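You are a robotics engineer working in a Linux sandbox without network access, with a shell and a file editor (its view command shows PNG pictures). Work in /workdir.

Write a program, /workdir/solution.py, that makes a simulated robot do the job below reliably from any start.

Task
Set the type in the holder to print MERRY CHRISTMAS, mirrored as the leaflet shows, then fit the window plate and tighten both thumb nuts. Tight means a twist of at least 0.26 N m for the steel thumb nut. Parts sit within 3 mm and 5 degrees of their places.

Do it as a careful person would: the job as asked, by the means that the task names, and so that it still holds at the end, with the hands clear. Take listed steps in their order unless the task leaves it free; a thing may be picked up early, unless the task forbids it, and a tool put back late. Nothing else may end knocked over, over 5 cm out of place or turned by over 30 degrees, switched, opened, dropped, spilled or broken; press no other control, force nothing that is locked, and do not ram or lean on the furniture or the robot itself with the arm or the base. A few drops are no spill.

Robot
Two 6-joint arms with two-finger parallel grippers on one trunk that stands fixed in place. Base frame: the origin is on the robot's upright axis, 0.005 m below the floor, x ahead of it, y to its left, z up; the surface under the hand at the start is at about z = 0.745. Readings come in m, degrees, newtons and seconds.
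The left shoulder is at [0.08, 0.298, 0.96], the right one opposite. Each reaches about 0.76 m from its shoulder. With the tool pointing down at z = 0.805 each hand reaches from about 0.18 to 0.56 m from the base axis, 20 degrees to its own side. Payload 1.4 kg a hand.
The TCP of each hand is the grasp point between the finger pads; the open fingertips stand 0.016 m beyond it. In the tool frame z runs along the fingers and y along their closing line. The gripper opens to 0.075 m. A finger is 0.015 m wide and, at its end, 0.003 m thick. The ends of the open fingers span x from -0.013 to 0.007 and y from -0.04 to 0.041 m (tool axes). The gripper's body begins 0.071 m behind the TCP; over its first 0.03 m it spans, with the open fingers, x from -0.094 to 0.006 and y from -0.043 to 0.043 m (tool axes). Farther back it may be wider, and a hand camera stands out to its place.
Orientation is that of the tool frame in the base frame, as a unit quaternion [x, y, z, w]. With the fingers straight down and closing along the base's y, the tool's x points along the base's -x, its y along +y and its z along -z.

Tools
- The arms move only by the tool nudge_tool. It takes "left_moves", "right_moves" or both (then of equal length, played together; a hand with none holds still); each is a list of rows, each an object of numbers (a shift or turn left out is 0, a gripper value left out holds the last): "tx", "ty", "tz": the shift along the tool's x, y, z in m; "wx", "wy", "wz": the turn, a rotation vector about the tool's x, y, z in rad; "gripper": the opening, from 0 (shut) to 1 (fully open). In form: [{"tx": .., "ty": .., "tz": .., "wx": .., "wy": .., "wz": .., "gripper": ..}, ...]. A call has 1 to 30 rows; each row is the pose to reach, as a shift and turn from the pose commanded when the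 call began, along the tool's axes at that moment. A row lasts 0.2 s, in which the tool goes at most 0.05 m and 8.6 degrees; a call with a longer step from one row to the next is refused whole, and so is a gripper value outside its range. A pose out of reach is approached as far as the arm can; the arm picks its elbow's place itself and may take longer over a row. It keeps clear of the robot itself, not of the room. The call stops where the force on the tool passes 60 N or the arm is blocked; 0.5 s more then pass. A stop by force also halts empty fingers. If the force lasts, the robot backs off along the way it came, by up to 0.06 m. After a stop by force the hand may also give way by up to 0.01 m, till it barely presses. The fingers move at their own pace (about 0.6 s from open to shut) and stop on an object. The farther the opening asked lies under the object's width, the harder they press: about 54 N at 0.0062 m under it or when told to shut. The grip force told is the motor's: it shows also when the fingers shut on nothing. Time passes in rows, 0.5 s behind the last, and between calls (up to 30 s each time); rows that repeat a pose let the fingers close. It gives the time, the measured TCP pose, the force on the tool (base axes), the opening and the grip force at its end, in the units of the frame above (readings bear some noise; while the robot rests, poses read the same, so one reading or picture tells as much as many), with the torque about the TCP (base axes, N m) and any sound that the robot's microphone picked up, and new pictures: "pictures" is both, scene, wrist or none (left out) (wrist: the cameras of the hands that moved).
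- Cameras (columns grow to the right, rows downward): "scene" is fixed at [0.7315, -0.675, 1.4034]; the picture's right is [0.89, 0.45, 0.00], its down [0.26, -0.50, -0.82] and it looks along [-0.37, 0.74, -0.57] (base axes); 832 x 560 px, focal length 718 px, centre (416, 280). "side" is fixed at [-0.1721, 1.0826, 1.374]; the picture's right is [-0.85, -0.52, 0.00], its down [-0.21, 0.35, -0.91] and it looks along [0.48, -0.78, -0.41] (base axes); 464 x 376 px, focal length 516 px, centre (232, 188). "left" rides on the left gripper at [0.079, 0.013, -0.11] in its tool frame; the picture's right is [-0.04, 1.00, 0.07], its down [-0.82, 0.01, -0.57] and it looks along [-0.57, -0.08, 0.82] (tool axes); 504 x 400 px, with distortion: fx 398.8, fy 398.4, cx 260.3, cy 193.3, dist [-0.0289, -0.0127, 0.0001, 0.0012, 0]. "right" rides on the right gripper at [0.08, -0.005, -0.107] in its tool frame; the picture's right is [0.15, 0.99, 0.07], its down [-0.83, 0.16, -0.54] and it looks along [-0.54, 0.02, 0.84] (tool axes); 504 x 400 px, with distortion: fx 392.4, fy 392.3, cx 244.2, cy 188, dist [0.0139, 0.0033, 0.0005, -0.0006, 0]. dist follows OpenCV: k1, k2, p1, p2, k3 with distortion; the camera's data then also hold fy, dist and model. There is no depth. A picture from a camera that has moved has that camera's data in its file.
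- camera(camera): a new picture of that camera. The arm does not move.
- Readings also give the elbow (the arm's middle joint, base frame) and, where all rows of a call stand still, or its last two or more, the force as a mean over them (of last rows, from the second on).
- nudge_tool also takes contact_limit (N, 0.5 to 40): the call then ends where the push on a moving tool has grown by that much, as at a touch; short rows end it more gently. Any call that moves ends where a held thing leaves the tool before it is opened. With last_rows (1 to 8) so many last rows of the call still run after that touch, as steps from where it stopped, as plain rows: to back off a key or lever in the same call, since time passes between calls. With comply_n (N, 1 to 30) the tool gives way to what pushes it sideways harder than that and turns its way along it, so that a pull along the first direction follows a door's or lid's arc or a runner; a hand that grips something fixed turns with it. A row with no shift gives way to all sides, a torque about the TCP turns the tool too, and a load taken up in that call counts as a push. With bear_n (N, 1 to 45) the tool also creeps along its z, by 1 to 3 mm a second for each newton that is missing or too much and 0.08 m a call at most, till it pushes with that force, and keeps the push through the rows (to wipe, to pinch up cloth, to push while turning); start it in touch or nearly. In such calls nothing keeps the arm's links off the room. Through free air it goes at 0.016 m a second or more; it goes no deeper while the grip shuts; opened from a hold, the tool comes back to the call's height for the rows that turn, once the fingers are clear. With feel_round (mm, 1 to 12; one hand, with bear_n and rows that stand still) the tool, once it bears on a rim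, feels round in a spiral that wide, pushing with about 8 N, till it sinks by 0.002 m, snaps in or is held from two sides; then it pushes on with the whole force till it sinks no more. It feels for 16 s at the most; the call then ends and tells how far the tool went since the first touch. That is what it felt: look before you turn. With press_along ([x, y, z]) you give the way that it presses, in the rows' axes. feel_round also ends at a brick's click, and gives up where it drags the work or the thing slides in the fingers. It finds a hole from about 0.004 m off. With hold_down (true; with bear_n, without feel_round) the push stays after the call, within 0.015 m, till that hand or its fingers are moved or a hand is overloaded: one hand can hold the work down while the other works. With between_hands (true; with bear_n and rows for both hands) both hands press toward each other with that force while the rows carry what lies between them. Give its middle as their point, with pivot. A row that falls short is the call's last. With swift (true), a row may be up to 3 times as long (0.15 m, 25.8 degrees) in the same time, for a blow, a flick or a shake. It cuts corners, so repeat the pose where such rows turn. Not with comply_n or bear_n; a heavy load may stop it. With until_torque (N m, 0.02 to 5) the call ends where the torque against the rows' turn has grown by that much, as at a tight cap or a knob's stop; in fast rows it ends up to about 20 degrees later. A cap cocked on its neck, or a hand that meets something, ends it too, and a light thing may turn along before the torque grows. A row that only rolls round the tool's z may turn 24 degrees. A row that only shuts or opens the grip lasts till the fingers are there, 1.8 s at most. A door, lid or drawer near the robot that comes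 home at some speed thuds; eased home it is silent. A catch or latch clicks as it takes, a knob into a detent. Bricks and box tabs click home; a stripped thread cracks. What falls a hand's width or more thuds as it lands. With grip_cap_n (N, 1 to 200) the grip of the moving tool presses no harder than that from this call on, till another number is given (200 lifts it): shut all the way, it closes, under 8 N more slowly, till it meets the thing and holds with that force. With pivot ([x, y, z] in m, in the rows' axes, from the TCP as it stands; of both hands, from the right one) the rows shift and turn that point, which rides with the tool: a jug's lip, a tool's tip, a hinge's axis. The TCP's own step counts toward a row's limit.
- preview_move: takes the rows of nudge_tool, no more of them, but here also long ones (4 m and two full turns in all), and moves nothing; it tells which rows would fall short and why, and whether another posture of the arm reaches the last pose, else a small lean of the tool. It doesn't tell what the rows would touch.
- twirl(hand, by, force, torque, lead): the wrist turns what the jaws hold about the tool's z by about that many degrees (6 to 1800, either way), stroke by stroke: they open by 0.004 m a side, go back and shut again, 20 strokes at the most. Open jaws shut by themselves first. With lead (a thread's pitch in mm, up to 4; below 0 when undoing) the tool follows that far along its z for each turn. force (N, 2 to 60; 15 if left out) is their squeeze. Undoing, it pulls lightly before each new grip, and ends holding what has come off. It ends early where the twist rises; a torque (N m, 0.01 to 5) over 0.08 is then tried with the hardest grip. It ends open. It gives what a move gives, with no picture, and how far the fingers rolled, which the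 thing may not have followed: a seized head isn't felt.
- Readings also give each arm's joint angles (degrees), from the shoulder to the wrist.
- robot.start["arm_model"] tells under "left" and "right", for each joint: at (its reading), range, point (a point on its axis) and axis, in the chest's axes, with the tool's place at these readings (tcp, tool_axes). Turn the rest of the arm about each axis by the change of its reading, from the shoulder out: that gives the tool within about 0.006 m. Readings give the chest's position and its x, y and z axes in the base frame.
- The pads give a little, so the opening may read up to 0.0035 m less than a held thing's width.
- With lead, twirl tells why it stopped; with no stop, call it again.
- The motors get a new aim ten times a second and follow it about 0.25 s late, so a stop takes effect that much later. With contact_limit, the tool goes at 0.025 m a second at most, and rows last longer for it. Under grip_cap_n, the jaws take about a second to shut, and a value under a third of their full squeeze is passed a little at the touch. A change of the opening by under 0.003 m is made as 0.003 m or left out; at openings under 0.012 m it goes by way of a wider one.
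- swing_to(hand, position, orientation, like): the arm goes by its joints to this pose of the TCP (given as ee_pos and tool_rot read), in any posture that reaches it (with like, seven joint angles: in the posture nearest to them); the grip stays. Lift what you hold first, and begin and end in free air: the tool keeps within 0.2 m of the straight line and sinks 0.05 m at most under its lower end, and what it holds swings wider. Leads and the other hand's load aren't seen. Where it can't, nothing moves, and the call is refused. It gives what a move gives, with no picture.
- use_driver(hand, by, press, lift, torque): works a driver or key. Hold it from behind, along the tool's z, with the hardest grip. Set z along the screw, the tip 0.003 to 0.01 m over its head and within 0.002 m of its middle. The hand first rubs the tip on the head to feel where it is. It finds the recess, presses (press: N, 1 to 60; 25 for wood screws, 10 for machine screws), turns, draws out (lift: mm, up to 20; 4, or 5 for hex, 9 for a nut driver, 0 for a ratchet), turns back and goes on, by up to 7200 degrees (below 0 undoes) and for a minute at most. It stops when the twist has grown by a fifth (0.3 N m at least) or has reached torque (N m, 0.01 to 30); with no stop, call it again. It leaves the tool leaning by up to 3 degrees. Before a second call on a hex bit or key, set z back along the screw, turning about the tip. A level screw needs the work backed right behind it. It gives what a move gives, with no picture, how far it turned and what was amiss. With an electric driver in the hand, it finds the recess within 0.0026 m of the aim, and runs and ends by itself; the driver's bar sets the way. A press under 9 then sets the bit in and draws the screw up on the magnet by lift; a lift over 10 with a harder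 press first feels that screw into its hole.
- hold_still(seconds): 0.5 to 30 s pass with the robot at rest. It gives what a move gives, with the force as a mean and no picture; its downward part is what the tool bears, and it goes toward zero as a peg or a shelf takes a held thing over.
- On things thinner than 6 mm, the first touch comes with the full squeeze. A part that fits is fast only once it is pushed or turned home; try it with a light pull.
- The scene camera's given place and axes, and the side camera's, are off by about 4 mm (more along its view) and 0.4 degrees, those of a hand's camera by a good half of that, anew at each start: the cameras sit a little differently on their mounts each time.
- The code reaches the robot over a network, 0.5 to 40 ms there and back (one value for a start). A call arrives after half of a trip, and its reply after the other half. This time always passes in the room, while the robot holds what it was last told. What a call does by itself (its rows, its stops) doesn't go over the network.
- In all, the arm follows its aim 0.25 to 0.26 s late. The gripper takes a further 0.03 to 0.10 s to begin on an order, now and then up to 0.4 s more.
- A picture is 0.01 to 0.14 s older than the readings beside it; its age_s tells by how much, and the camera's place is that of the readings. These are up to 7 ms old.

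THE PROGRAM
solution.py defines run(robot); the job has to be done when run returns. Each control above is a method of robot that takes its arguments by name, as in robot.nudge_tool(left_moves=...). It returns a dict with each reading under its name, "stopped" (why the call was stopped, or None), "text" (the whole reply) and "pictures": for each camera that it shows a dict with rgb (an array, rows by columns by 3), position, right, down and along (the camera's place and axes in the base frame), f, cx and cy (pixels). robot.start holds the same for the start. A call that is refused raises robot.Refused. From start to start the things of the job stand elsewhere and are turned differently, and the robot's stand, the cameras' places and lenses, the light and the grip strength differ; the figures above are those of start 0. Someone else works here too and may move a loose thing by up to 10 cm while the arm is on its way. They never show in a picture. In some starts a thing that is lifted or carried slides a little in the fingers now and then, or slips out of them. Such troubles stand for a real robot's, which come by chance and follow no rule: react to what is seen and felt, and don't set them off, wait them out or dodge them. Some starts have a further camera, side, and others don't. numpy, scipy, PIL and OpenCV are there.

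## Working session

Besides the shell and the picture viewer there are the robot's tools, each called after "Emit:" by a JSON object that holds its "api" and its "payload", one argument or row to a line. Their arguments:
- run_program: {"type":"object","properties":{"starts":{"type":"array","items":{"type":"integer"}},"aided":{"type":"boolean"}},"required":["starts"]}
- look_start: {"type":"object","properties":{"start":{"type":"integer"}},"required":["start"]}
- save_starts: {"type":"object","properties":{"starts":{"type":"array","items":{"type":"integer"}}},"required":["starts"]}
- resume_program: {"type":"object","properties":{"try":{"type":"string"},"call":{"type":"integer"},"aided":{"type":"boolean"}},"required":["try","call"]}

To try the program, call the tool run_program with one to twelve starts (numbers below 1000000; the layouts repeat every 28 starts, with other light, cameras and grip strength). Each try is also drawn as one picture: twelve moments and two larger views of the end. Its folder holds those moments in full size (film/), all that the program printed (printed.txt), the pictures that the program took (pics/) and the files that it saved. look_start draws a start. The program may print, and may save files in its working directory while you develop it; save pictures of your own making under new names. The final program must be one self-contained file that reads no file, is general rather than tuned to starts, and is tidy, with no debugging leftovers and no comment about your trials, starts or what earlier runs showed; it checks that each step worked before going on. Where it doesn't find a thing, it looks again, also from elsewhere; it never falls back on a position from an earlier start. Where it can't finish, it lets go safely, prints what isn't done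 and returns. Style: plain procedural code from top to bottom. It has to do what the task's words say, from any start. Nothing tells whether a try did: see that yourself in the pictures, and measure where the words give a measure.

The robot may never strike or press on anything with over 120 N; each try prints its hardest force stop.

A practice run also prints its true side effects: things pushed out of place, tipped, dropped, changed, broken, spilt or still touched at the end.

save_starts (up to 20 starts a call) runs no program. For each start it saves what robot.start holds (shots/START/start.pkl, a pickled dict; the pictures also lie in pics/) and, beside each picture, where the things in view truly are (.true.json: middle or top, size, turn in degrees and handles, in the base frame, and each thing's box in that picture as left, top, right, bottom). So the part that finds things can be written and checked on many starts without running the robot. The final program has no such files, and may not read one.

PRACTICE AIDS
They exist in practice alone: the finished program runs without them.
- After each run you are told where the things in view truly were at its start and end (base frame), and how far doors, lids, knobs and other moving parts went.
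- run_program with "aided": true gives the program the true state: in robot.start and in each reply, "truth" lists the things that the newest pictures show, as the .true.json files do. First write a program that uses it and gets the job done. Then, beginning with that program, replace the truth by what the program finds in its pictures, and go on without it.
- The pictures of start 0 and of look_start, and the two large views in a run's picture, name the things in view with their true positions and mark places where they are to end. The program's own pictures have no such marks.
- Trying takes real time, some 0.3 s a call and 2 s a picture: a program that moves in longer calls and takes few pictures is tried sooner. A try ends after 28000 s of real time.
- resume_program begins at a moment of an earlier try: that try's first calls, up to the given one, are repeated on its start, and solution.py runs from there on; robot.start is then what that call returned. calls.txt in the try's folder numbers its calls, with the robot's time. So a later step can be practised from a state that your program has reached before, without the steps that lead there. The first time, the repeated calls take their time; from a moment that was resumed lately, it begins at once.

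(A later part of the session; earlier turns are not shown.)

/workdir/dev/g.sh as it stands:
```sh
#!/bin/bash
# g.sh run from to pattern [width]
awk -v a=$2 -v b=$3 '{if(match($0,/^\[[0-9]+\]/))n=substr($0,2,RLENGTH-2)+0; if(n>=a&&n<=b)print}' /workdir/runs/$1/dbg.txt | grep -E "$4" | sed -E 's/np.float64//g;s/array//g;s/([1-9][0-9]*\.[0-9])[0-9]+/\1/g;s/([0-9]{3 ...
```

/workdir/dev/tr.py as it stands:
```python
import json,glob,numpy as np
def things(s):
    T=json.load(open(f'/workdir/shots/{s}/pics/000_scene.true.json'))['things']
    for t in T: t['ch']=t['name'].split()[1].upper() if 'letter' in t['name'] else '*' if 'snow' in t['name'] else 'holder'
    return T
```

```bash
cd /workdir; cat src/n_nuts.py src/o_run.py src/e_shapes.py
```

```text
# ---------------------------------------------------------------- the thumb nuts

def upright_grips(nut):
    return [(grip_pose(nut["pose"][:3, 3] + [0, 0, 0.0055], spin(2, yaw * DEG)[:3, 1], 0), 2 * NUT_RADIUS * world["unit"], 0)
            for yaw in range(0, 360, 15)]


def nut_of(hand):
    """The nut on the stud at a hand's side, or None."""
    return next((thing for thing in seated_things() if thing.get("stud") == hand), None)


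def on_stud(hand, height):
    """The point so many units above the holder on the axis of the stud at a hand's side."""
    return apply(world["holder"]["pose"], stud_place(-SIDE[hand], height))


def upright(tips, yaw):
    """Tool poses straight down with the fingers' ends round given points."""
    return shift(*np.transpose(tips)) @ spin(2, yaw) @ spin(1, np.pi) @ shift(*-PADS)


def pads_of(hand):
    return apply(tool(hand), PADS)


def yaw_of(hand):
    return heading(tool(hand) @ spin(1, np.pi))


def stroke_ends(hand):
    """The yaws at which a clockwise stroke of up to 160 degrees round the hand's stud begins and ends."""
    yaws = np.arange(170, -171, -2) * DEG
    q, room = readings_for(hand, upright(on_stud(hand, NUT_HEIGHT), yaws))
    yaws = yaws[(room > 7 * DEG) & (body_room(hand, q) > 0.012)]
    if len(yaws) < 45:
        raise Unfinished("a stud is out of reach")
    middle, half = (yaws[0] + yaws[-1]) / 2, min((yaws[0] - yaws[-1]) / 2, 80 * DEG)
    return middle + half, middle - half


def roll_to(hand, tips, yaw):
    """Turn the upright hand about its own axis while the fingers' ends go to a point."""
    start, first = pads_of(hand), yaw_of(hand)
    shares = ramp(abs(yaw - first) / (7.2 * DEG))
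    path = upright(start + np.minimum(4 * shares, 1)[:, None] * (tips - start), first + shares * (yaw - first))
    follow(hand, readings_for(hand, path)[0])


def start_nut(hand):
    """Slip the held nut over the stud and give it a first turn. Tells whether it did.

    The nut first touches the plate, which tells how high it is."""
    holder, nut, arm, unit = world["holder"], arms[hand]["held"], arms[hand], world["unit"]
    tip, corner = stud_place(-SIDE[hand], STUD_HEIGHT), np.array([-86 * SIDE[hand], 24, PLATE_THICKNESS]) * unit

    def at(place, x, y, up):
        yaw = heading(spin(1, np.pi) @ arm["hold"]) - heading(holder["pose"]) - 25 * DEG * SIDE[hand]
        return shift(*place + np.array([x, y, up]) * MM) @ spin(2, yaw)

    def sees_holder(reach, level):
        return arm["held"] and confirm(see_held(hand) or look(hand), holder, reach, level)

    if not (carry(hand, holder["pose"] @ at(corner, 0, 0, 30)) and sees_holder(0.01, False)):
        return False
    line_up(hand, at(corner, 0, 0, 20), (0.0015, 0.003, 1 * DEG, 3 * DEG), tries=2)
    sinks(hand, at(corner, 0, 0, -7))
    gap = over_holder(hand)[2, 3] - corner[2]
    if gap > 0.009:
        del world["plate"]["seat"]
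        return False
    arm["hold"] = above(arm["hold"], gap)
    rise_to(hand, tip[2] + 0.007)
    line_up(hand, at(tip, 0, 0, 6), (0.003, 0.002, 1 * DEG, 3 * DEG), tries=2)
    for x, y in [(0, 0)] + circle(1.5, 6)[::2] + circle(1.5, 6)[1::2] + circle(3, 8):
        if not sees_holder(0.004, True):
            return False
        line_up(hand, at(tip, x, y, 2.5), (0.0006, 0.001, 1 * DEG, 3 * DEG), tries=4)
        sinks(hand, at(tip, x, y, -8))
        if arm["held"] and over_holder(hand)[2, 3] < tip[2] - 0.003:
            roll_to(hand, pads_of(hand) - [0, 0, 0.004], stroke_ends(hand)[1])
            nut.update(stud=hand, seat=at(tip, 0, 0, -6), twists=[])
            let_go(hand)
            return True
        rise_to(hand, tip[2] + 0.004)
    return False


def lies_collar_up(nut, plan):
    """Look at a nut from above: its top is smooth unless it lies the wrong way up."""
    work_with(plan["hand"])
    travel(plan["hand"], above(nut["pose"] @ plan["grip"], 0.07), FULL_OPENING)
    view = look(plan["hand"])
    if not confirm(view, nut):
        return False
    rings = np.array([[(x, y, NUT_HEIGHT) for x, y in circle(radius, 72)] for radius in np.arange(6, 10, 0.5)])
    light = sample(view["rgb"], project(view, apply(nut["pose"], rings * world["unit"]))).mean(-1)
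    light = cv2.blur(np.sqrt(light + 10), (5, 1))
    dbg("  collar", np.abs(light[4:] + light[:-4] - 2 * light[2:-2]).mean())
    return np.abs(light[4:] + light[:-4] - 2 * light[2:-2]).mean() > 0.19


def turn_over(nut):
    """Give a nut two quarter turns; between them it stands on its rim between the fingers. Tells whether there was room."""
    radius, point = NUT_RADIUS * world["unit"], apply(nut["pose"], (0, 0, 0.008))
    sweeps = [np.array([grip_pose(point, spin(2, yaw * DEG)[:3, 1], pitch * DEG) for pitch in (-33, 10, 52)])
              for yaw in range(0, 360, 10)]
    options = [(strain(hand, sweep).sum(), hand, sweep) for hand in HANDS for sweep in sweeps]
    options = [(cost, hand, sweep) for cost, hand, sweep in options
               if cost < 5 and all(hand_room(hand, pose, 2 * radius + GAPE, [nut]) > 0.005 for pose in sweep)]
    if not options:
        return False
    _, hand, (back, _, forth) = min(options, key=lambda option: option[0])
    if take(nut, {"hand": hand, "grip": inv(nut["pose"]) @ back, "width": 2 * radius}):
        glide(hand, above(forth, 0.03))
        glide(hand, above(forth, radius - 0.009), 0.004)
        arms[hand]["held"] = None
        open_round_nut(hand, 0.009)
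        glide(hand, above(back, radius - 0.008))
        grip(hand, 0, 25)
        dbg("  regripped", arms[hand]["width"] / MM)
        for pose in (above(back, 0.03), above(forth, 0.03), forth):
            glide(hand, pose, 0.006)
        let_go(hand)
    find_again(nut)
    mark("turned")
    return True


def place_nuts():
    """Start a nut on each stud."""
    holder = world["holder"]
    for count in range(24):
        hands, nuts = [hand for hand in HANDS if not nut_of(hand)], likeliest("nut")
        if not hands:
            return
        bring_holder_near()
        yaws = spin(2, np.arange(0, 360, 30) * DEG)
        plans = [(plan_move(nut, upright_grips(nut), shift(*on_stud(hand, STUD_HEIGHT)) @ yaws, 0, [hand], [holder]), nut)
                 for hand in hands for nut in nuts if nut["pose"][2, 2] > 0.995]
        plan, nut = min((one for one in plans if one[0]), key=lambda one: one[0]["cost"], default=(None, None))
        if not plan or plan["cost"] > 1 + count / 6:
            if not make_ready(nuts):
                find_all_again()
        elif count < 16 and lies_collar_up(nut, plan):
            if not turn_over(nut):
                make_ready([nut])
        else:
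            hand = plan["hand"]
            known = take(nut, plan) and start_nut(hand) or set_aside(hand)
            see_holder()
            if not known:
                find_again(nut)
            if "seat" not in world["plate"]:
                inspect_plate()
                fit_plate()
            mark("nut")
    raise Unfinished("the thumb nuts did not go on")


def open_round_nut(hand, gape=GAPE):
    grip(hand, 2 * NUT_RADIUS * world["unit"] + gape)


def hold_down(hand):
    """Press the fingers' ends on the plate, close beside the nut, so that the holder stays put."""
    open_round_nut(hand, 0.003)
    glide(hand, above(tool(hand), on_stud(hand, 0)[2] - pads_of(hand)[2]), 0.004)
    press(hand, 18)


def stand_on_plate(hand):
    """Bring the fingers down round the nut on the hand's stud. Tells whether they got to the plate."""
    yaw = -10 * DEG * SIDE[hand]
    travel(hand, upright(on_stud(hand, 45), yaw), FULL_OPENING)
    if not confirm(look(hand), world["holder"], 0.014):
        return False
    glide(hand, upright(on_stud(hand, 11), yaw), width=2 * NUT_RADIUS * world["unit"] + GAPE)
    steer(hand, upright(on_stud(hand, 9), yaw), (0.001, 0.002, 1.5 * DEG, 4 * DEG), PADS, tries=3)
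    hold_down(hand)
    dbg("  standing", hand, (pads_of(hand) - on_stud(hand, PLATE_THICKNESS)) / MM)
    return pads_of(hand)[2] < on_stud(hand, PLATE_THICKNESS + 6)[2]


def centre_on(hand, axis):
    """A guessed point of the gripped nut's axis, moved to half way between the pads."""
    closing = tool(hand)[:3, 1] * [1, 1, 0]
    return axis + closing * ((pads_of(hand) - axis) @ closing)


def grasp_nut(hand, axis, yaw):
    """Open the fingers, turn them to a yaw round a point of the nut's axis, and grip. Tells whether they hold the nut."""
    open_round_nut(hand)
    roll_to(hand, axis, yaw)
    steer(hand, upright(axis, yaw), (0.0015, 0.0013, 2 * DEG, 4 * DEG), PADS, tries=2, touching=True)
    return abs(grip(hand, 0) - 2 * NUT_RADIUS * world["unit"] + 0.001) < 0.003


def run_down(hand, axis):
    """Turn the gripped nut through a stroke, in parts, till it resists. Gives the axis as felt, and whether it did."""
    arm, height = arms[hand], pads_of(hand)[2] - 0.001
    for yaw in np.linspace(yaw_of(hand), stroke_ends(hand)[1], 5)[1:]:
        roll_to(hand, np.r_[axis[:2], height], yaw)
        dbg("  part", (arm["q"][5] - arm["aim"][5]) / DEG, arm["width"] / MM, (pads_of(hand) - axis) / MM, axis / MM, pads_of(OTHER[hand]) / MM)
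        if arm["unsure"] or arm["q"][5] - arm["aim"][5] > -0.2 * DEG:
            return axis, True
        axis = centre_on(hand, axis)
    return axis, False


def twist_home(hand):
    """Twist the gripped nut on, step by step, for as long as it resists. Gives the twist that it bore.

    The readings rise and fall as the knurls slip past the pads."""
    twists = [press(hand, 4, 0.65)]
    for _ in range(10):
        twists.append(press(hand, 4, 0.65))
        borne = sorted(twists[-5:])[-2]
        dbg("  twist", np.array(twists[-2:]), yaw_of(hand) / DEG, arms[hand]["width"] / MM, pads_of(hand) / MM, pads_of(OTHER[hand]) / MM)
        if max(twists[-2:]) < ROLL_FRICTION + 0.06 or borne > FIRM:
            break
    press(hand, 0)
    return borne


def is_tight(nut):
    """Whether the nut bore a firm twist in the last grip or, where the pads slip, enough of a twist in the last three."""
    twists = [0, 0, 0] + nut["twists"]
    return twists[-1] > FIRM or min(twists[-3:]) > TIGHT + ROLL_FRICTION


def screw_down(hand):
    """Tighten the nut that the hand stands over as far as it goes. Tells whether the hand then stands on the plate again."""
    nut, first = nut_of(hand), stroke_ends(hand)[0]
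    press(hand, 1)
    axis, resists, hard_grips = pads_of(hand) + [0, 0, 0.004], is_tight(nut), 0
    for _ in range(28):
        if arms[OTHER[hand]]["unsure"]:
            press(OTHER[hand], 18)
        for yaw in (first - 80 * DEG, first - 10 * DEG) if resists else [first]:
            if not grasp_nut(hand, axis, yaw):
                return False
            axis = centre_on(hand, axis)
        if resists:
            nut["twists"].append(twist_home(hand))
            resists = nut["twists"][-1] > ROLL_FRICTION + TIGHT / 2
            hard_grips += resists
            if is_tight(nut) or hard_grips > 5:
                open_round_nut(hand)
                roll_to(hand, axis, -10 * DEG * SIDE[hand])
                hold_down(hand)
                return True
        if not resists:
            axis, resists = run_down(hand, axis)
    return False


def nut_is_on(hand):
    """Look whether there is a nut on the hand's stud."""
    holder, shape = world["holder"], nut_of(hand)["shape"]
    shifts = (square_shifts(0.001, 0.0005)[:, None] + np.arange(-0.002, 0.015, 0.0005)[:, None] * UP).reshape(-1, 3)
    work_with(hand)
    for yaw in (0, -40 * DEG * SIDE[hand]):
        travel(hand, upright(on_stud(hand, 50), yaw), FULL_OPENING)
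        view = look(hand)
        confirm(view, holder)
        scores = merits([view], shape, shift(*on_stud(hand, PLATE_THICKNESS)), shifts)
        dbg("  NUT", hand, scores.max(), shifts[scores.argmax()] / MM)
        if scores.max() > 0.33:
            return True
    return False


def tighten_nuts():
    """Each hand tightens its nut while the other holds the holder down; then both nuts are tried once more."""
    for _ in range(5):
        place_nuts()
        work_with(HANDS[0])
        done = all(stand_on_plate(hand) for hand in HANDS) and all(screw_down(hand) for hand in 2 * HANDS)
        mark("screwed")
        for hand in HANDS:
            if pads_of(hand)[2] < on_stud(hand, 30)[2]:
                press(hand, 0)
                open_round_nut(hand)
                glide(hand, above(tool(hand), 0.045), 0.012)
        see_holder()
        if done and all(is_tight(nut_of(hand)) for hand in HANDS):
            print("Twist read at the nuts:", " and ".join(f"{nut_of(hand)['twists'][-1]:.2f} N m" for hand in HANDS))
            return
        for hand in HANDS:
            if not nut_is_on(hand):
                find_again(nut_of(hand))
    raise Unfinished("a thumb nut is not tight")


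# ---------------------------------------------------------------- the job

def find_parts():
    for _ in range(3):
        world["sightings"] = []
        if all(calibrate(hand) for hand in HANDS):
            survey()
            dbg("FOUND", "".join(t["sign"] or "?" for t in things_of("block")), len(things_of("nut")), world["plate"]["merit"])
            return
    raise Unfinished("the arms could not be calibrated")


def clear_hands():
    """Put down whatever is held, open the fingers and take both hands away from the work."""
    for hand in HANDS:
        if arms[hand]["held"]:
            set_aside(hand)
        elif lowest(hand, tool(hand)) < TRAVEL_HEIGHT - 0.02:
            let_go(hand, 0.006)
    for hand in HANDS:
        travel(hand, rest_pose(hand))


def run(robot):
    steps = [("finding the parts", find_parts), ("setting the type", set_type), ("fitting the plate", fit_plate),
             ("tightening the thumb nuts", tighten_nuts)]
    wake(robot)
    try:
        while steps:
            steps[0][1]()
            mark(steps[0][0])
            print("Done:", steps.pop(0)[0])
    except (Unfinished, robot.Refused) as trouble:
        print(f"Not done: {', '.join(name for name, _ in steps)} ({trouble})")
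    clear_hands()


# ---------------------------------------------------------------- the parts' shapes, in 260ths of the holder's length

UP = np.array([0, 0, 1])
HOLDER_HEIGHT, POCKET_DEPTH, STUD_X, STUD_HEIGHT = 19.5, 6.5, 115, 16.3
POCKET_ENDS, POCKET_Y, BLOCK_WIDTH = (61.8, 79.3), (21, -21), 17
PLATE_THICKNESS, NUT_RADIUS, NUT_HEIGHT, COLLAR_HEIGHT, FACE_HEIGHT = 4, 13, 12.5, 2.5, 28.5

# The mirrored type faces: stroke width, half width and half height of the face, and strokes as x, y, x, y, ...
FACES = {
    "A": (2.1, 9, 6.1, [(-5.1, -7, 0, 7, 5.1, -7), (-3, -2, 3, -2)]),
    "C": (2.2, 9, 9, [(-4.6, 3.4, -2.3, 5.2, 1, 5.4, 3.4, 4.2, 4.6, 1.4, 4.6, -1.4, 3.4, -4.2, 1, -5.4, -2.3, -5.2,
                       -4.6, -3.4)]),
    "E": (2.6, 5.4, 6.7, [(-6, 5.8, 6, 5.8), (-6, -5.8, 6, -5.8), (4, -6, 4, 6), (-3.7, 0, 4, 0)]),
    "H": (2.5, 9, 6.2, [(-4, -7, -4, 7), (4, -7, 4, 7), (-4, 0.2, 4, 0.2)]),
    "I": (2.9, 9, 7.1, [(0, -7, 0, 7)]),
    "M": (1.5, 9, 7, [(-3.7, -7, -3.7, 7), (3.7, -7, 3.7, 7), (-3.4, 7, 0, -6.3, 3.4, 7)]),
    "R": (2.3, 9, 6.2, [(4.1, -7, 4.1, 7), (4, 5.4, -1.8, 5.5, -4.3, 3.7, -4.3, 1.3, -2, -0.6, 4, -0.4),
                        (-1.3, -0.8, -5.2, -7)]),
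    "S": (2.4, 9, 9, [(-4, 4.5, -1.3, 6, 2, 5.8, 4.1, 4, 3.6, 1.4, -4, -0.9, -4.7, -4, -2.1, -5.8, 2.3, -5.7, 4.5, -3.9)]),
    "T": (2.8, 5.8, 7, [(-6, 6.1, 6, 6.1), (0, -7, 0, 6)]),
    "Y": (2.5, 9, 6.8, [(-4.9, 7, 0, -1, 4.9, 7), (0, -1, 0, -7)]),
    "*": (1.2, 9, 9, [(0, 0, 0, 6.9), (-2, 6.05, 0, 4.15, 2, 6.05)]),
}


def holder_shape(unit):
    """Origin in the middle of the top face, y toward the short pocket."""
    edges = [edge_loop(rectangle(130, 42), 0, 4), edge_loop(rectangle(130, 42), -HOLDER_HEIGHT, 8)]
    for half_length, y in zip(POCKET_ENDS, POCKET_Y):
        edges += [edge_loop(rectangle(half_length, 13.2, y)[::-1], 0, 4, UP),
                  edge_loop(rectangle(half_length, 13.2, y), -POCKET_DEPTH, 6, UP)]
    boxes = [box(130, 42, -HOLDER_HEIGHT, -POCKET_DEPTH), box(130, 7.8, -HOLDER_HEIGHT, 0)]
    for side in (1, -1):
        boxes += [box(130, 3.9, -HOLDER_HEIGHT, 0, 0, side * 38.1), box(25.35, 42, -HOLDER_HEIGHT, 0, side * 104.65),
                  box(34.1, 21, -HOLDER_HEIGHT, 0, side * 95.9, 21), box(3, 3, -1, STUD_HEIGHT, side * STUD_X)]
    return shape_of(edges, boxes, unit)


def plate_shape(unit):
    """Origin in the middle of the lower face, y toward the short window."""
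    side = [(97.5, -40), (97.5, -17), (134, -17), (134, 17), (97.5, 17), (97.5, 40)]
    edges = [edge_loop(circle(3.5, 10, x), PLATE_THICKNESS, 3) for x in (STUD_X, -STUD_X)]
    for z, step in ((PLATE_THICKNESS, 4), (0, 8)):
        edges += [edge_loop(corners, z, step) for corners in
                  (side + [(-x, -y) for x, y in side], rectangle(81.5, 10.7, -21), rectangle(64, 10.7, 21))]
    parts = [(81.5, 10.3, 0, 0)]
    for s in (1, -1):
        parts += [(97.5, 4.15, 0, s * 35.85), (8, 40, s * 89.5, 0), (16.75, 20, s * 80.75, 20), (26.25, 17, s * 107.75, 0)]
    return shape_of(edges, [box(a, b, 0, PLATE_THICKNESS, x, y) for a, b, x, y in parts], unit)


def nut_shape(unit):
    """Origin in the middle of the lower face of its collar."""
    edges = [edge_loop(circle(NUT_RADIUS, 40), NUT_HEIGHT, 9), edge_loop(circle(3, 14)[::-1], NUT_HEIGHT, 9, UP)]
    return shape_of(edges, [box(NUT_RADIUS * np.cos(a), NUT_RADIUS * np.sin(a), 0, NUT_HEIGHT)
                            for a in np.array([22, 45, 68]) * DEG], unit)


def hole_shape(unit, radius):
    """The dark hole in a nut's top; its chamfer may make it look wider."""
    return shape_of([edge_loop(circle(radius, 14)[::-1], NUT_HEIGHT, 9, UP)], [box(radius, radius, 0, NUT_HEIGHT)], unit)


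@functools.cache
def ink(sign):
    """A type face as seen from above: 20 x 20 units, ten pixels to the unit, rows along its y."""
    width, half_width, half_height, strokes = FACES[sign]
    image = np.zeros((201, 201), np.uint8)
    for stroke, angle in itertools.product(strokes, np.arange(6 if sign == "*" else 1) * 60 * DEG):
        corners = np.reshape(stroke, (-1, 2)) @ spin(2, angle)[:2, :2]
        cv2.polylines(image, [np.int32(corners * 10 + 100.5)], False, 1, round(width * 10 - 0.5))
    away = np.abs(np.arange(-100, 101)) / 10
    return image * (away <= half_width) * (away[:, None] <= half_height)


@functools.cache
def block_shape(unit, sign=None):
    """Origin in the middle of the foot's sole, y toward the letter's head."""
    edges = [edge_loop(rectangle(8.5, 12.5), z, 2.5) for z in (0, 5.7)] + [edge_loop(rectangle(8.25, 9.3), 27.8, 1.5)]
    for y in (1, -1):
        edges.append(edge_line((-8.5, 9.4 * y, 5.7), (8.5, 9.4 * y, 5.7), 2.5))
        for x in (8.5, -8.5):
            edges += [edge_line((x, 9.4 * y, 6.5), (x, 9.4 * y, 26.5), 2), edge_line((x, 12.5 * y, 0), (x, 12.5 * y, 5.7), 2)]
    for outline in cv2.findContours(ink(sign), cv2.RETR_LIST, cv2.CHAIN_APPROX_NONE)[0] if sign else ():
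        edges.append(edge_loop((outline[::15, 0] / 10 - 10).tolist(), FACE_HEIGHT, 9, UP))
    return shape_of(edges, [box(8.5, 12.5, 0, 5.7), box(8.5, 9.4, 0, 27.8)], unit)


def battens_shape(unit):
    """The two battens under the plate, in its frame."""
    return shape_of([np.zeros((0, 9))], [box(9, 50, -10, 0, x) for x in (86, -86)], unit)


def thing_of(kind, pose, sign=None):
    unit = world["unit"]
    shape = block_shape(unit, sign) if kind == "block" else \
        {"holder": holder_shape, "plate": plate_shape, "battens": battens_shape, "nut": nut_shape}[kind](unit)
    return {"kind": kind, "sign": sign, "shape": shape, "pose": pose}


def middle_of(thing):
    return apply(thing["pose"], thing["shape"]["middle"])


def top_edges(thing):
    edges = thing["shape"]["edges"]
    return edges[edges[:, 2] > edges[:, 2].max() - 0.0012]


def nut_outline(view, nut):
    """A nut's shape for a view: where its top hardly shows, its sides and its lower rim count as well."""
    eye, shape = apply(inv(nut["pose"]), view["pose"][:3, 3]), nut["shape"]
    x, y = NUT_RADIUS * eye[:2] / norm(eye[:2])
    sides = [edge_line((s * y, -s * x, COLLAR_HEIGHT), (s * y, -s * x, NUT_HEIGHT), 0.5) for s in (1, -1)]
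    more = shape_of(sides + [edge_loop(circle(NUT_RADIUS, 40), COLLAR_HEIGHT, 9)], shape["boxes"], world["unit"])
    return shape if eye[2] > 0.27 * norm(eye) else dict(shape, edges=np.vstack([shape["edges"], more["edges"]]))


def whole_shape(thing):
    """A thing's edges and boxes; the holder's go together with those of what sits in it."""
    edges, boxes = [thing["shape"]["edges"]], [thing["shape"]["boxes"]]
    for other in seated_things() if thing["kind"] == "holder" else ():
        seat = other["seat"]
        edges.append((top_edges(other).reshape(-1, 3) @ seat[:3, :3].T).reshape(-1, 9) + np.r_[seat[:3, 3], np.zeros(6)])
        boxes.append(np.sort(apply(seat, other["shape"]["boxes"]), axis=1))
    return dict(thing["shape"], edges=np.vstack(edges), boxes=np.vstack(boxes))


def covers_for(thing):
    """The other things that may hide a part of this one."""
    others = [other for other in world["things"] if other is not thing and not ("seat" in other and thing["kind"] == "holder")]
    return [(other["shape"]["boxes"], other["pose"]) for other in others
            if norm(middle_of(other) - middle_of(thing)) < thing["shape"]["radius"] + other["shape"]["radius"] + 0.07]


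def off_mat(points):
    """How far points lie outside the mat's outline (below 0: inside)."""
    return (np.abs(apply(inv(world["mat"]), points))[..., :2] - world["mat size"]).max(-1)


def floor_at(points):
    return np.where(off_mat(points) < 0, MAT_TOP, TABLE_TOP)


def resting(shape, axes, place, floor):
    """The pose with these axes whose middle is over the place and whose lowest corner is on the floor."""
    x, y, _ = place - axes[:3, :3] @ shape["middle"]
    return pose_of((x, y, floor - (shape["corners"] @ axes[2, :3]).min()), axes[:3, :3])
```

```bash
cd /workdir/dev; cat lib.py; cat ed.py; ./g.sh 058_start165 0 140 'DROP|nut|hole|inspected|collar|again|MARK' 200 | head -60
```

```text
import os;os.environ['OMP_NUM_THREADS']=os.environ['OPENBLAS_NUM_THREADS']='1'
import glob,sys,pickle,time
for _f in sorted(glob.glob('/workdir/src/*.py')): exec(compile(open(_f).read(),_f,'exec'))
from plot import panel,grid
from tr import things
np.set_printoptions(precision=2,suppress=True,linewidth=170)
def oldviews(s):
    import gridfit
    M,log=gridfit.load(f'/workdir/runs/007_start{s}/log.pkl');P=pickle.load(open(f'/workdir/dev/P{s}.pkl','rb'));V=[]
    for i,(t,R) in P.items():
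        v=view_of(log[i]['pictures'][log[i]['h']],pose_of(t,R));v['hand']=log[i]['h'];v['log']=log[i];V.append(v)
    return V
def draw(view,items,zoom=2,centre=None,half=None,gain=1.3):
    im=view['rgb'];o=np.zeros(2)
    if centre is not None:
        c=project(view,np.array(centre,float)).round();o=c-half;im=cv2.getRectSubPix(im.astype(np.uint8),(2*half+1,2*half+1),tuple(map(float,c)))
    im=cv2.convertScaleAbs(cv2.resize(im,None,fx=zoom,fy=zoom,interpolation=cv2.INTER_CUBIC).clip(0,255),alpha=gain)[...,::-1].copy()
    for k,(sh,pose,*cov) in enumerate(items):
        e=in_sight(view,sh,pose,*cov)
        for p in (project(view,apply(pose,e[:,:3]))-o+.5)*zoom-.5: cv2.circle(im,tuple((p*16).round().astype(int).tolist()),14,[(0,255,0),(255,0,255),(0,255,255),(255,255,0)][k%4],-1,cv2.LINE_AA,4)
    return im
class Log:
    """replay of a run's log"""
    def __init__(s,run):
        if not os.path.isdir(f'/workdir/runs/{run}'): run=os.path.basename(sorted(glob.glob(f'/workdir/runs/*_start{run}'))[-1])
        s.run=run;s.start,s.calls,s.state=pickle.load(open(f'/workdir/runs/{run}/log.pkl','rb'))
    def pic(s,i):
        (h,p),=s.calls[i][2]['pictures'].items();return h,dict(p,rgb=s.dec(p['rgb']))
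    def dec(s,b): return cv2.imdecode(np.fromfile(f'/workdir/runs/{s.run}/pics.bin',np.uint8,b[1],offset=b[0]) if isinstance(b,tuple) else b,1)
    def restore(s,i):
        a,w=pickle.loads(s.state[i]);arms.update(a);world.update(w)
        if isinstance(world.get('leaflet'),tuple):
            l,r,f=world['leaflet'];world['leaflet'],world['leaflet size']=world['mat']@shift((l+r)/2,f,-0.008),(r-l)/2
def dbg(*a): print(*['%.3g'%x if isinstance(x,(float,np.floating)) else x for x in a])
def mark(*a): pass
class Stub:
    def __init__(s,L): s.L=L;s.start=dict(L.start,pictures={k:dict(p,rgb=L.dec(p['rgb'])) for k,p in L.start['pictures'].items()})
    def swing_to(s,**k): return s.start
    hold_still=nudge_tool=swing_to
    def camera(s,camera): return {'pictures':dict([s.L.pic(s.i)])}
def views(L,lo=0,hi=10**9):
    R=world['robot']=Stub(L)
    for i,(n,k,r) in enumerate(L.calls[:hi]):
        if i<lo-12 or isinstance(r,str): continue
        if 'left_ee_pos' in r: take_readings(r)
        if n=='camera' and i>=lo and k['camera'] in HANDS: R.i=i;yield dict(look(k['camera']),i=i)
def truth(s):
    """true things in the calibrated frame (start state)"""
    T=things(s);H=T[0];u=H['size'][0]/260;Z=world['holder']['pose']@inv(shift(*H['centre'][:2],H['foot_top_z'][0]+19.5*u)@spin(2,H['yaw']*DEG))
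    for t in T: t['pose']=Z@shift(*t['centre'][:2],t['foot_top_z'][0])@spin(2,t['yaw']*DEG);t['mid']=apply(Z,t['centre'])
    return T[1:]
def at(run,pat,n=0):
    import re
    return int([l for l in open(f'/workdir/runs/{run}/dbg.txt') if re.search(pat,l)][n].split(']')[0][1:])
def survey_views(L):
    L.restore(min(L.state));return list(views(L,at(L.run,'calibrated right'),at(L.run,'busy')))
import glob,re
def path(k): return glob.glob(f'/workdir/src/{k}_*.py')[0]
def sub(k,*pairs):
    s=open(path(k)).read()
    for a,b in zip(pairs[::2],pairs[1::2]):
        assert a in s,(k,a);s=s.replace(a,b)
    open(path(k),'w').write(s)
def fn(name,text):
    """replace the function name by text"""
    for p in glob.glob('/workdir/src/*.py'):
        s=open(p).read();m=re.search(r'^def %s\(.*?\n\n\n'%name,s,flags=re.M|re.S)
        if m: open(p,'w').write(s[:m.start()]+(text.strip('\n')+'\n\n\n' if text else '')+s[m.end():]);return
    raise KeyError(name)
[3] confirm nut 0.59 [1. -0.68 0.43 0. 0.01 0.]
[3] collar 0.37
[3] TAKE nut None [360 340 746] left None to [360 340 740] lean 33
[5] confirm nut 0.84 [1.7 -0.14 -0.13 0. -0. 0.]
[20] again
[27] nut 0.86
[27] hole 0.87
[27] inspected [362 340 760] ('nut', None, (0.86), ([354, 342, 746]), (0.07))
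[27] MARK turned
[29] confirm nut 0.67 [1.8 1.9 0.72 -0. -0. 0.]
[29] collar 0.03
[29] TAKE nut None [356 344 747] left 0.00 to [432 106 784] lean 0.00
[31] confirm nut 0.62 [0.11 -0.15 0.05 -0. 0. -0.]
[38] DROP [-110 33.2 40.9]
[38] MARK dropped
[41] again
[48] nut 0.55
[48] hole 0.77
[48] inspected [481 89.0 760] ('nut', None, (0.55), ([485, 93.1, 753]), (0.05))
[50] confirm nut 0.41 [0.4 -1.8 -0.19 -0. 0. 0.]
[50] collar 0.26
[50] TAKE nut None [485 91.2 753] left 0.07 to [320 180 740] lean 5
[52] confirm nut 0.34 [-0.45 1.2 -0.47 -0. -0. 0.]
[64] confirm nut 0.65 [-4.4 3.5 -3.3 0.01 0.01 -0.]
[64] MARK shunted
[66] confirm nut 0.68 [-0.35 2.2 -0.47 -0. 0.01 -0.]
[66] collar 0.03
[66] TAKE nut None [315 185 742] left 0.00 to [427 100 785] lean 0.00
[68] confirm nut 0.56 [0.85 -0.19 0.38 0. 0.02 0.]
[79] DROP [-99.9 14.8 64.1]
[79] MARK dropped
[81] again
[87] nut 0.44
[87] inspected [436 84.3 760] None
[104] nut 0.15
[104] inspected [398 166 760] None
```

```bash
cd /workdir; cat src/i_plan.py src/j_handle.py
```

```text
# ---------------------------------------------------------------- choosing grips and places

def leaflet_room(points):
    """How far points are from the leaflet, which leans away behind the mat."""
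    aside, past, up = np.moveaxis(apply(inv(world["leaflet"]), points), -1, 0)
    return np.maximum(up * np.cos(68 * DEG) - past * np.sin(68 * DEG), np.abs(aside) - world["leaflet size"])


def clearance(points, ignored=()):
    """How near (up to 0.02 m) the points come to the leaflet or to a thing that is not ignored."""
    room, points = min(leaflet_room(points).min(), 0.02), points[points[:, 2] < MAT_TOP + 0.07]
    for thing in world["things"]:
        near = points[norm(points - middle_of(thing), axis=1) < thing["shape"]["radius"] + 0.02]
        if len(near) and not any(thing is other for other in ignored):
            room = min(room, box_distances(near, thing).min())
    return room


def hand_room(hand, pose, width, ignored=()):
    """The hand's clearance at a pose. The fingers' ends may come down to the floor, the rest of it nearly."""
    points = hand_places(hand, pose, width)
    upper = points[norm(points - apply(pose, TIP), axis=1) > 0.06]
    height = (upper[:, 2] - floor_at(upper)).min()
    return min(clearance(points, ignored), height + 0.006) if height > -0.002 else -1


def strain(hand, poses):
    """How awkward tool poses are for the arm: 0 when easy, infinite when out of reach or too near the robot."""
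    q, room = readings_for(hand, poses, 1)
    cost = np.maximum(1 - room / (15 * DEG), 0) + np.maximum(-q[..., 2] - 40 * DEG, 0) + (q[..., 5] / (150 * DEG)) ** 2
    body = body_room(hand, q)
    free = (room > 1.5 * DEG) & (body > 0.008) & (poses[..., 1, 3] * SIDE[hand] > -0.2)
    return np.where(free, cost + np.maximum(1 - body / 0.04, 0), np.inf)


def grip_pose(point, closing, pitch, twist=0.0):
    """The tool pose that closes along a direction with the fingers' ends 4 mm beyond a point."""
    ahead = np.cross(closing, UP)
    ahead = ahead / norm(ahead)
    return pose_of(point, np.c_[ahead, closing, np.cross(ahead, closing)]) @ tool_pose((0, 0, 0), twist, pitch) \
        @ shift(0, 0, 0.004 - TIP[2])


def is_lying(block):
    return block["pose"][2, 2] < 0.7


def distance_out(thing):
    """How far a thing is from the upright through the nearer shoulder."""
    return min(norm((middle_of(thing) - SHOULDER[hand])[:2]) for hand in HANDS)


def carrying_grips(thing):
    """Ways to take a block or nut: tool pose, the thing's width between the pads, and a cost.

    Far out the fingers go well past the thing, so as not to squeeze it away. At the very end of the reach they
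    lean as far as the camera lets them, stop short, or close on a slant."""
    pose, unit, nut, grips = thing["pose"], world["unit"], thing["kind"] == "nut", []
    leans = [(pitch * DEG, 0, 0) for pitch in range(-50, 51, 5)]
    if distance_out(thing) > 0.65:
        shorts, slants = ((-0.003, 0), [0]) if nut else ((-0.003, 0, 0.003, 0.006), (0, -16 * DEG, 16 * DEG))
        leans += itertools.product(np.array([46, 49, 52, 54, 56, 57]) * DEG, shorts, slants)
    if nut:
        ways = [(spin(2, yaw * DEG)[:3, 1], 0, 2 * NUT_RADIUS) for yaw in range(0, 360, 6)]
    else:
        ways = [(side * pose[:3, axis], twist * DEG, width + 13 * abs(np.sin(twist * DEG)))
                for axis, width in ((0, 17), (1, 24 if is_lying(thing) else 18.8)) if abs(pose[2, axis]) < 0.6
                for side in (1, -1) for twist in range(-48, 49, 12)]
        ways += [(side * pose[:3, 2], twist * DEG, 33) for side in (1, -1) for twist in range(-42, 43, 12) if is_lying(thing)]
    for pitch, short, slant in leans:
        if nut:
            point, back = apply(pose, (0, 0, 0.0055 + 0.004 * abs(np.sin(pitch)))), short - 0.003 * np.sin(pitch)
        else:
            up, back = (0, 1.6 * short) if is_lying(thing) else (max(short, 0), short)
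            point = apply(pose, (0, 0, 16 * unit)) + [0, 0, 0.002 + up]
        for closing, twist, width in ways:
            ahead, askew = np.cross(closing, UP), abs(closing @ (pose[:3, 2] if nut else UP))
            grips.append((shift(*-back * ahead) @ grip_pose(point, turn(ahead * slant) @ closing, pitch, twist),
                          (width + 5 * abs(slant)) * unit,
                          0.7 * abs(pitch) + 6 * abs(twist) + 3 * askew + 500 * short + 9 * abs(slant)))
    return grips


def setting_grips(block):
    """Grips on the upper part of a block's front and back; the fingers lean so that they flare alike to both sides."""
    pose, unit = block["pose"], world["unit"]
    return [(pose @ grip_pose((-side * 0.0013, 0, 24.5 * unit), (0, side, 0), pitch * DEG), 18.8 * unit, abs(pitch - 20) / 8)
            for side in (1, -1) for pitch in (20, 15, 25)]


def squared(hold):
    """How a block sits in the hand once the pads have centred it and turned it parallel to themselves."""
    axis = np.abs(hold[1, :3]).argmax()
    normal = hold[:3, axis] * np.sign(hold[1, axis])
    hinge = np.cross(normal, (0, 1, 0))
    axes = turn(hinge * np.arccos(min(normal[1], 1)) / (norm(hinge) + 1e-9)) @ hold[:3, :3]
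    middle = np.array([0, 0, 14 * world["unit"]])
    return pose_of(apply(hold, middle) * [1, 0, 1] - axes @ middle, axes)


def failures_at(pose):
    """How often a grip like this one has failed."""
    return sum(norm((failed - pose)[:3, 3]) < 0.02 and norm((failed - pose)[:3, :3]) < 0.3 for failed in world["failed"])


def reachable_grips(grips, hands):
    """Those of the grips that a hand can get to, the best first: cost, hand, tool pose and width."""
    options = []
    for hand in hands if grips else ():
        for (pose, width, cost), awkward in zip(grips, strain(hand, np.array([one[0] for one in grips]))):
            if np.isfinite(awkward):
                options.append((cost + awkward + 2 * failures_at(pose), hand, pose, width))
    return sorted(options, key=lambda option: option[0])


def plan_move(thing, grips, goals, costs=0.0, hands=HANDS, ignored=()):
    """The best of the grips with which a hand can bring the thing to one of the goal poses, or None."""
    best, ignored, effort = {"cost": np.inf}, [thing, *ignored], 0
    for cost, hand, pose, width in reachable_grips(grips, hands) if len(goals) else ():
        if cost >= best["cost"] or effort > 40:
            break
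        room = hand_room(hand, pose, width + GAPE, ignored)
        cost += max(0.008 - room, 0) * 500
        if room < -0.002 or cost >= best["cost"]:
            continue
        hold = inv(pose) @ thing["pose"]
        tools = goals @ inv(squared(hold) if thing["kind"] == "block" else hold)
        total, effort = cost + costs + strain(hand, tools) + 4 * np.maximum(tools[:, 2, 2] + 0.72, 0), effort + 1
        total[lowest(hand, tools, width + GAPE) < floor_at(goals[:, :3, 3]) - 0.003] = np.inf
        for k in np.argsort(total)[:60]:
            if total[k] < best["cost"] and hand_room(hand, tools[k], width + GAPE, ignored + seated_things()) > 0.004:
                best = {"hand": hand, "grip": inv(hold), "width": width, "cost": total[k], "goal": goals[k]}
    return best if "goal" in best else None


def free_spots(thing, count=10):
    """Level places with room around them, in easy reach of a hand, and a cost for each."""
    grid = level_grid((0.26, -0.5), (0.52, 0.501), 0, 0.02).reshape(-1, 3)
    grid[:, 2] = floor_at(grid)
    across = apply(inv(world["mat"]), grid)[:, 1]
    grid = grid[(np.abs(off_mat(grid)) > 0.026) & (across > -world["mat size"][1] - 0.17) & in_work_area(grid)]
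    others = [other for other in world["things"] + world["reserved"] if other is not thing]
    room = np.min([box_distances(grid + [0, 0, 0.008], other) for other in others], axis=0)
    spots, costs = [], []
    for hand in HANDS:
        radius = norm((grid - SHOULDER[hand])[:, :2], axis=1)
        cost = np.maximum(0.07 - room, 0) * 60 + np.maximum(np.abs(radius - 0.33) - 0.07, 0) * 8 + 100 * (room < 0.035)
        for _ in range(count):
            spots.append(grid[cost.argmin()])
            costs.append(cost.min())
            cost[norm(grid - spots[-1], axis=1) < 0.05] = np.inf
    return np.array(spots), np.array(costs)


def spot_poses(thing, attitude):
    """Poses of a thing on the free spots, in an attitude that is turned any way about the upright; and their costs."""
    spots, costs = free_spots(thing)
    turned = [resting(thing["shape"], spin(2, yaw * DEG) @ attitude, np.zeros(3), 0) for yaw in range(0, 360, 20)]
    return (shift(*spots.T)[:, None] @ np.array(turned)).reshape(-1, 4, 4), np.repeat(costs, len(turned))


def handy_poses(thing, attitude, grips):
    """Those poses on free spots at which a hand can use its one of the grips; and their costs."""
    poses, costs = spot_poses(thing, attitude)
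    ease = np.full(len(poses), np.inf)
    for hand, (pose, width, _) in grips:
        tools = poses @ inv(thing["pose"]) @ pose
        for k, cost in enumerate(strain(hand, tools)):
            if cost < ease[k] and hand_room(hand, tools[k], width + GAPE, [thing]) > 0.006:
                ease[k] = cost
    costs = costs + 2 * ease
    return poses[costs < 50], costs[costs < 50]


# ---------------------------------------------------------------- taking and putting down

# One picture of a nut tells neither how far away it is nor how it is turned.
NUT_SPREAD = (0.003, 0.003, 0.0002, 0.002, 0.002, 0.002)


def sight_axes(view, thing):
    """Axes whose z runs from the camera to a thing."""
    line = middle_of(thing) - view["pose"][:3, 3]
    across = np.cross(line, view["pose"][:3, 1])
    axes = np.c_[across, np.cross(line, across), line]
    return axes / norm(axes, axis=0)


def refit(view, thing, spread, reach, axes=np.eye(3), turns=(np.eye(4),)):
    """Find a thing in one view near where it should be. Gives its merit and pose."""
    shape = nut_outline(view, thing) if thing["kind"] == "nut" else whole_shape(thing)
    pose, covers = thing["pose"], covers_for(thing)
    sparse = dict(shape, edges=shape["edges"][::1 + len(shape["edges"]) // 400])
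    shifts, trials = square_shifts(reach, 0.001) @ sight_axes(view, thing).T, []
    for start in shift(*middle_of(thing)) @ turns @ shift(*-middle_of(thing)) @ pose:
        start = shift(*shifts[merits([view], sparse, start, shifts, covers).argmax()]) @ start
        found = fit([view], shape, start, spread, (4, 2.5, 1.5), covers, axes, pose)[0]
        trials.append((merit([view], shape, found, covers), found))
    return max(trials, key=lambda trial: trial[0])


def glide(hand, goal, pace=0.008, width=None):
    """Move in a straight line, by so much in a row."""
    start = tool(hand)
    step = offset(goal, start)
    rows = 2 + int(norm(step * np.repeat((1, 0.12), 3)) / pace)
    shares = np.sin(np.linspace(0, np.pi / 2, rows + 1)[1:]) ** 1.5
    path = readings_for(hand, np.array([displaced(start, step * share) for share in shares]))[0]
    return follow(hand, np.clip(path, *JOINT_RANGE), width)


def above(pose, height):
    return shift(0, 0, height) @ pose


def held_pose(hand):
    return tool(hand) @ arms[hand]["hold"]


def see_held(hand):
    """Measure how the held thing sits in the hand. Gives the view, or None if the thing is not made out.

    It counts as having turned between the pads only if that fits clearly better."""
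    arm, thing, pose = arms[hand], arms[hand]["held"], tool(hand)
    if not thing:
        return None
    view, thing["pose"] = look(hand), held_pose(hand)
    nut, step = thing["kind"] == "nut", (8 if thing["kind"] == "block" else 2) * DEG
    score, found = refit(view, thing, NUT_SPREAD if nut else (0.003, 0.002, 0.003, 0.02, 0.03, 0.02), 0.01, pose[:3, :3])
    for steps in () if nut else ((0, -1, 1), (-2, 2, -3.5, 3.5)):
        turns = [pose_of(np.zeros(3), turn(pose[:3, 1] * count * step)) for count in steps]
        turned = refit(view, thing, (0.003, 0.002, 0.003, 0.02, 0.1 * steps[-1], 0.02), 0.01, pose[:3, :3], turns)
        score, found = turned if turned[0] > score + 0.05 else (score, found)
        if score > 0.42:
            break
    dbg("  held", score, offset(inv(pose) @ found, arm["hold"]) / np.repeat((MM, DEG), 3))
    if score < (0.25 if thing["kind"] == "plate" else 0.33):
        return None
    thing["pose"], arm["hold"] = found, inv(pose) @ found
    return view


def relocate(thing, pose):
    """Note a thing's new pose; what sits in the holder goes with it."""
    thing["pose"] = pose
    for other in seated_things() if thing is world["holder"] else ():
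        other["pose"] = pose @ other["seat"]


def confirm(view, thing, reach=0.01, level=False):
    """Tell whether the view shows a resting thing about where it should be, and note where exactly.

    level: its height and tilt are known already."""
    small = thing["kind"] in ("block", "nut")
    spread = np.array((0.003, 0.003, 0.002, 0.02, 0.02, 0.1) if small else (0.005, 0.005, 0.001, 0.005, 0.005, 0.05))
    spread[2:5] *= 0.01 if level else 1
    if thing["kind"] == "nut":
        score, pose = refit(view, thing, NUT_SPREAD, reach, sight_axes(view, thing))
    else:
        score, pose = refit(view, thing, spread, reach, turns=spin(2, np.array([0, -1, 1]) * (8 if small else 2) * DEG))
    dbg("  confirm", thing["kind"], score, offset(pose, thing["pose"]) / np.repeat((MM, DEG), 3))
    least = {"block": 0.38, "nut": 0.34}.get(thing["kind"], 0.3)
    seen = score > least and not (thing["sign"] and proof(view, dict(thing, pose=pose)) < -0.85)
    if seen:
        relocate(thing, pose)
    return seen


def straddle(hand, thing, pose):
    """A stretched arm strays sideways: look at the thing between the open fingers, and bring it midway."""
    view = look(hand)
    score, seen = refit(view, thing, NUT_SPREAD, 0.008, sight_axes(view, thing))
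    aside = (seen - thing["pose"])[:3, 3] @ pose[:3, 1]
    dbg("  centre", score, aside / MM)
    if score > 0.38 and abs(aside) > 0.0025:
        thing["pose"] = shift(*aside * pose[:3, 1]) @ thing["pose"]
        steer(hand, pose @ shift(0, aside), (0.0015, 0.0017, 4 * DEG, 3 * DEG), tries=2, touching=True)


def close_on(thing, plan, force=25):
    """Grip a thing as planned, after a last look at it. Tells whether that worked; if not, the hand is clear again."""
    hand, arm = plan["hand"], arms[plan["hand"]]
    travel(hand, above(thing["pose"] @ plan["grip"], 0.04), FULL_OPENING)
    if not confirm(look(hand), thing):
        world["failed"].append(thing["pose"] @ plan["grip"])
        return False
    flat = thing["kind"] == "plate" and thing["pose"][2, 3] < MAT_TOP + 0.005
    pose, slack = above(thing["pose"] @ plan["grip"], 0.002 * flat), np.array([0.001, 0.0014, 2 * DEG, 1.5 * DEG])
    glide(hand, above(pose, 0.024), width=plan["width"] + GAPE)
    glide(hand, pose)
    if not steer(hand, pose, slack, tries=2):
        steer(hand, pose, slack * (2, 1.2, 2, 2), tries=3, touching=True)
    if flat:
        press(hand, 2.5)
    far = thing["kind"] in ("block", "nut") and distance_out(thing) > 0.65
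    if far:
        straddle(hand, thing, pose)
    hold = inv(tool(hand)) @ thing["pose"]
    arm["hold"] = squared(hold) if thing["kind"] == "block" else hold
    if far:
        grip(hand, 0, 6)
    width = grip(hand, 0, force)
    dbg("  gripped", width / MM, plan["width"] / MM)
    if 0.3 * plan["width"] < width < plan["width"] + 0.002:
        return True
    world["failed"].append(pose)
    let_go(hand, max(GAPE, plan["width"] + GAPE - width))
    return False


def let_go(hand, gape=GAPE):
    pose, arms[hand]["held"] = tool(hand), None
    grip(hand, arms[hand]["width"] + gape)
    glide(hand, above(pose, 0.045), 0.012)


def take(thing, plan):
    """Pick a thing up as planned. Tells whether the hand then holds it."""
    hand = plan["hand"]
    dbg("TAKE", thing["kind"], thing["sign"], middle_of(thing) / MM, hand, plan.get("cost"), "to", plan.get("goal", thing["pose"])[:3, 3] / MM, "lean", np.arccos(-(thing["pose"] @ plan["grip"])[2, 2].clip(-1, 1)) / DEG)
    work_with(hand)
    if not close_on(thing, plan, 200 if thing["kind"] == "plate" else 25):
        return False
    arms[hand]["held"] = thing
    glide(hand, above(tool(hand), 0.045), 0.012)
    if not arms[hand]["held"]:
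        world["failed"].append(thing["pose"] @ plan["grip"])
    return bool(arms[hand]["held"])


def carry(hand, goal):
    """Carry the held thing to a pose in the air. Tells whether it is still in the hand."""
    thing = arms[hand]["held"]
    if thing:
        travel(hand, goal @ inv(arms[hand]["hold"]))
        thing["pose"] = held_pose(hand)
    return bool(arms[hand]["held"])


def put_down(hand, goal):
    """Set the held thing down. Tells whether it is then seen there."""
    thing = arms[hand]["held"]
    if not carry(hand, above(goal, 0.03)):
        return False
    see_held(hand)
    glide(hand, above(goal, -0.001) @ inv(arms[hand]["hold"]), 0.006)
    let_go(hand)
    if goal[2, 2] > 0.9 or thing["kind"] == "nut":
        foot = apply(goal, thing["shape"]["corners"])[:, 2].min()
        goal = shift(*goal[:2, 3], foot) @ spin(2, heading(goal))
    thing["pose"] = goal
    return confirm(look(hand), thing)


def over_holder(hand):
    """The held thing's pose in the holder's frame."""
    return inv(world["holder"]["pose"]) @ held_pose(hand)


def tool_for(hand, seat):
    """The tool pose that gives the held thing this pose in the holder's frame."""
    return world["holder"]["pose"] @ seat @ inv(arms[hand]["hold"])


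def line_up(hand, seat, slack, point=(0, 0, 0), **options):
    """Steer the held thing to a pose in the holder's frame; the slack holds for a point of the thing."""
    return steer(hand, tool_for(hand, seat), slack, apply(arms[hand]["hold"], point), **options)


def sinks(hand, seat, point=(0, 0, 0)):
    """Lower the held thing gently to a pose in the holder's frame. Tells whether its point gets that low."""
    glide(hand, tool_for(hand, seat), 0.003)
    miss = apply(over_holder(hand), point) - apply(seat, point)
    dbg("  sinks", miss / MM)
    return miss[2] < 0.0023 and bool(arms[hand]["held"])


def rise_to(hand, height, point=(0, 0, 0)):
    """Lift the held thing straight up till its point is so high above the holder."""
    glide(hand, above(tool(hand), height - apply(over_holder(hand), point)[2]), 0.006)
```

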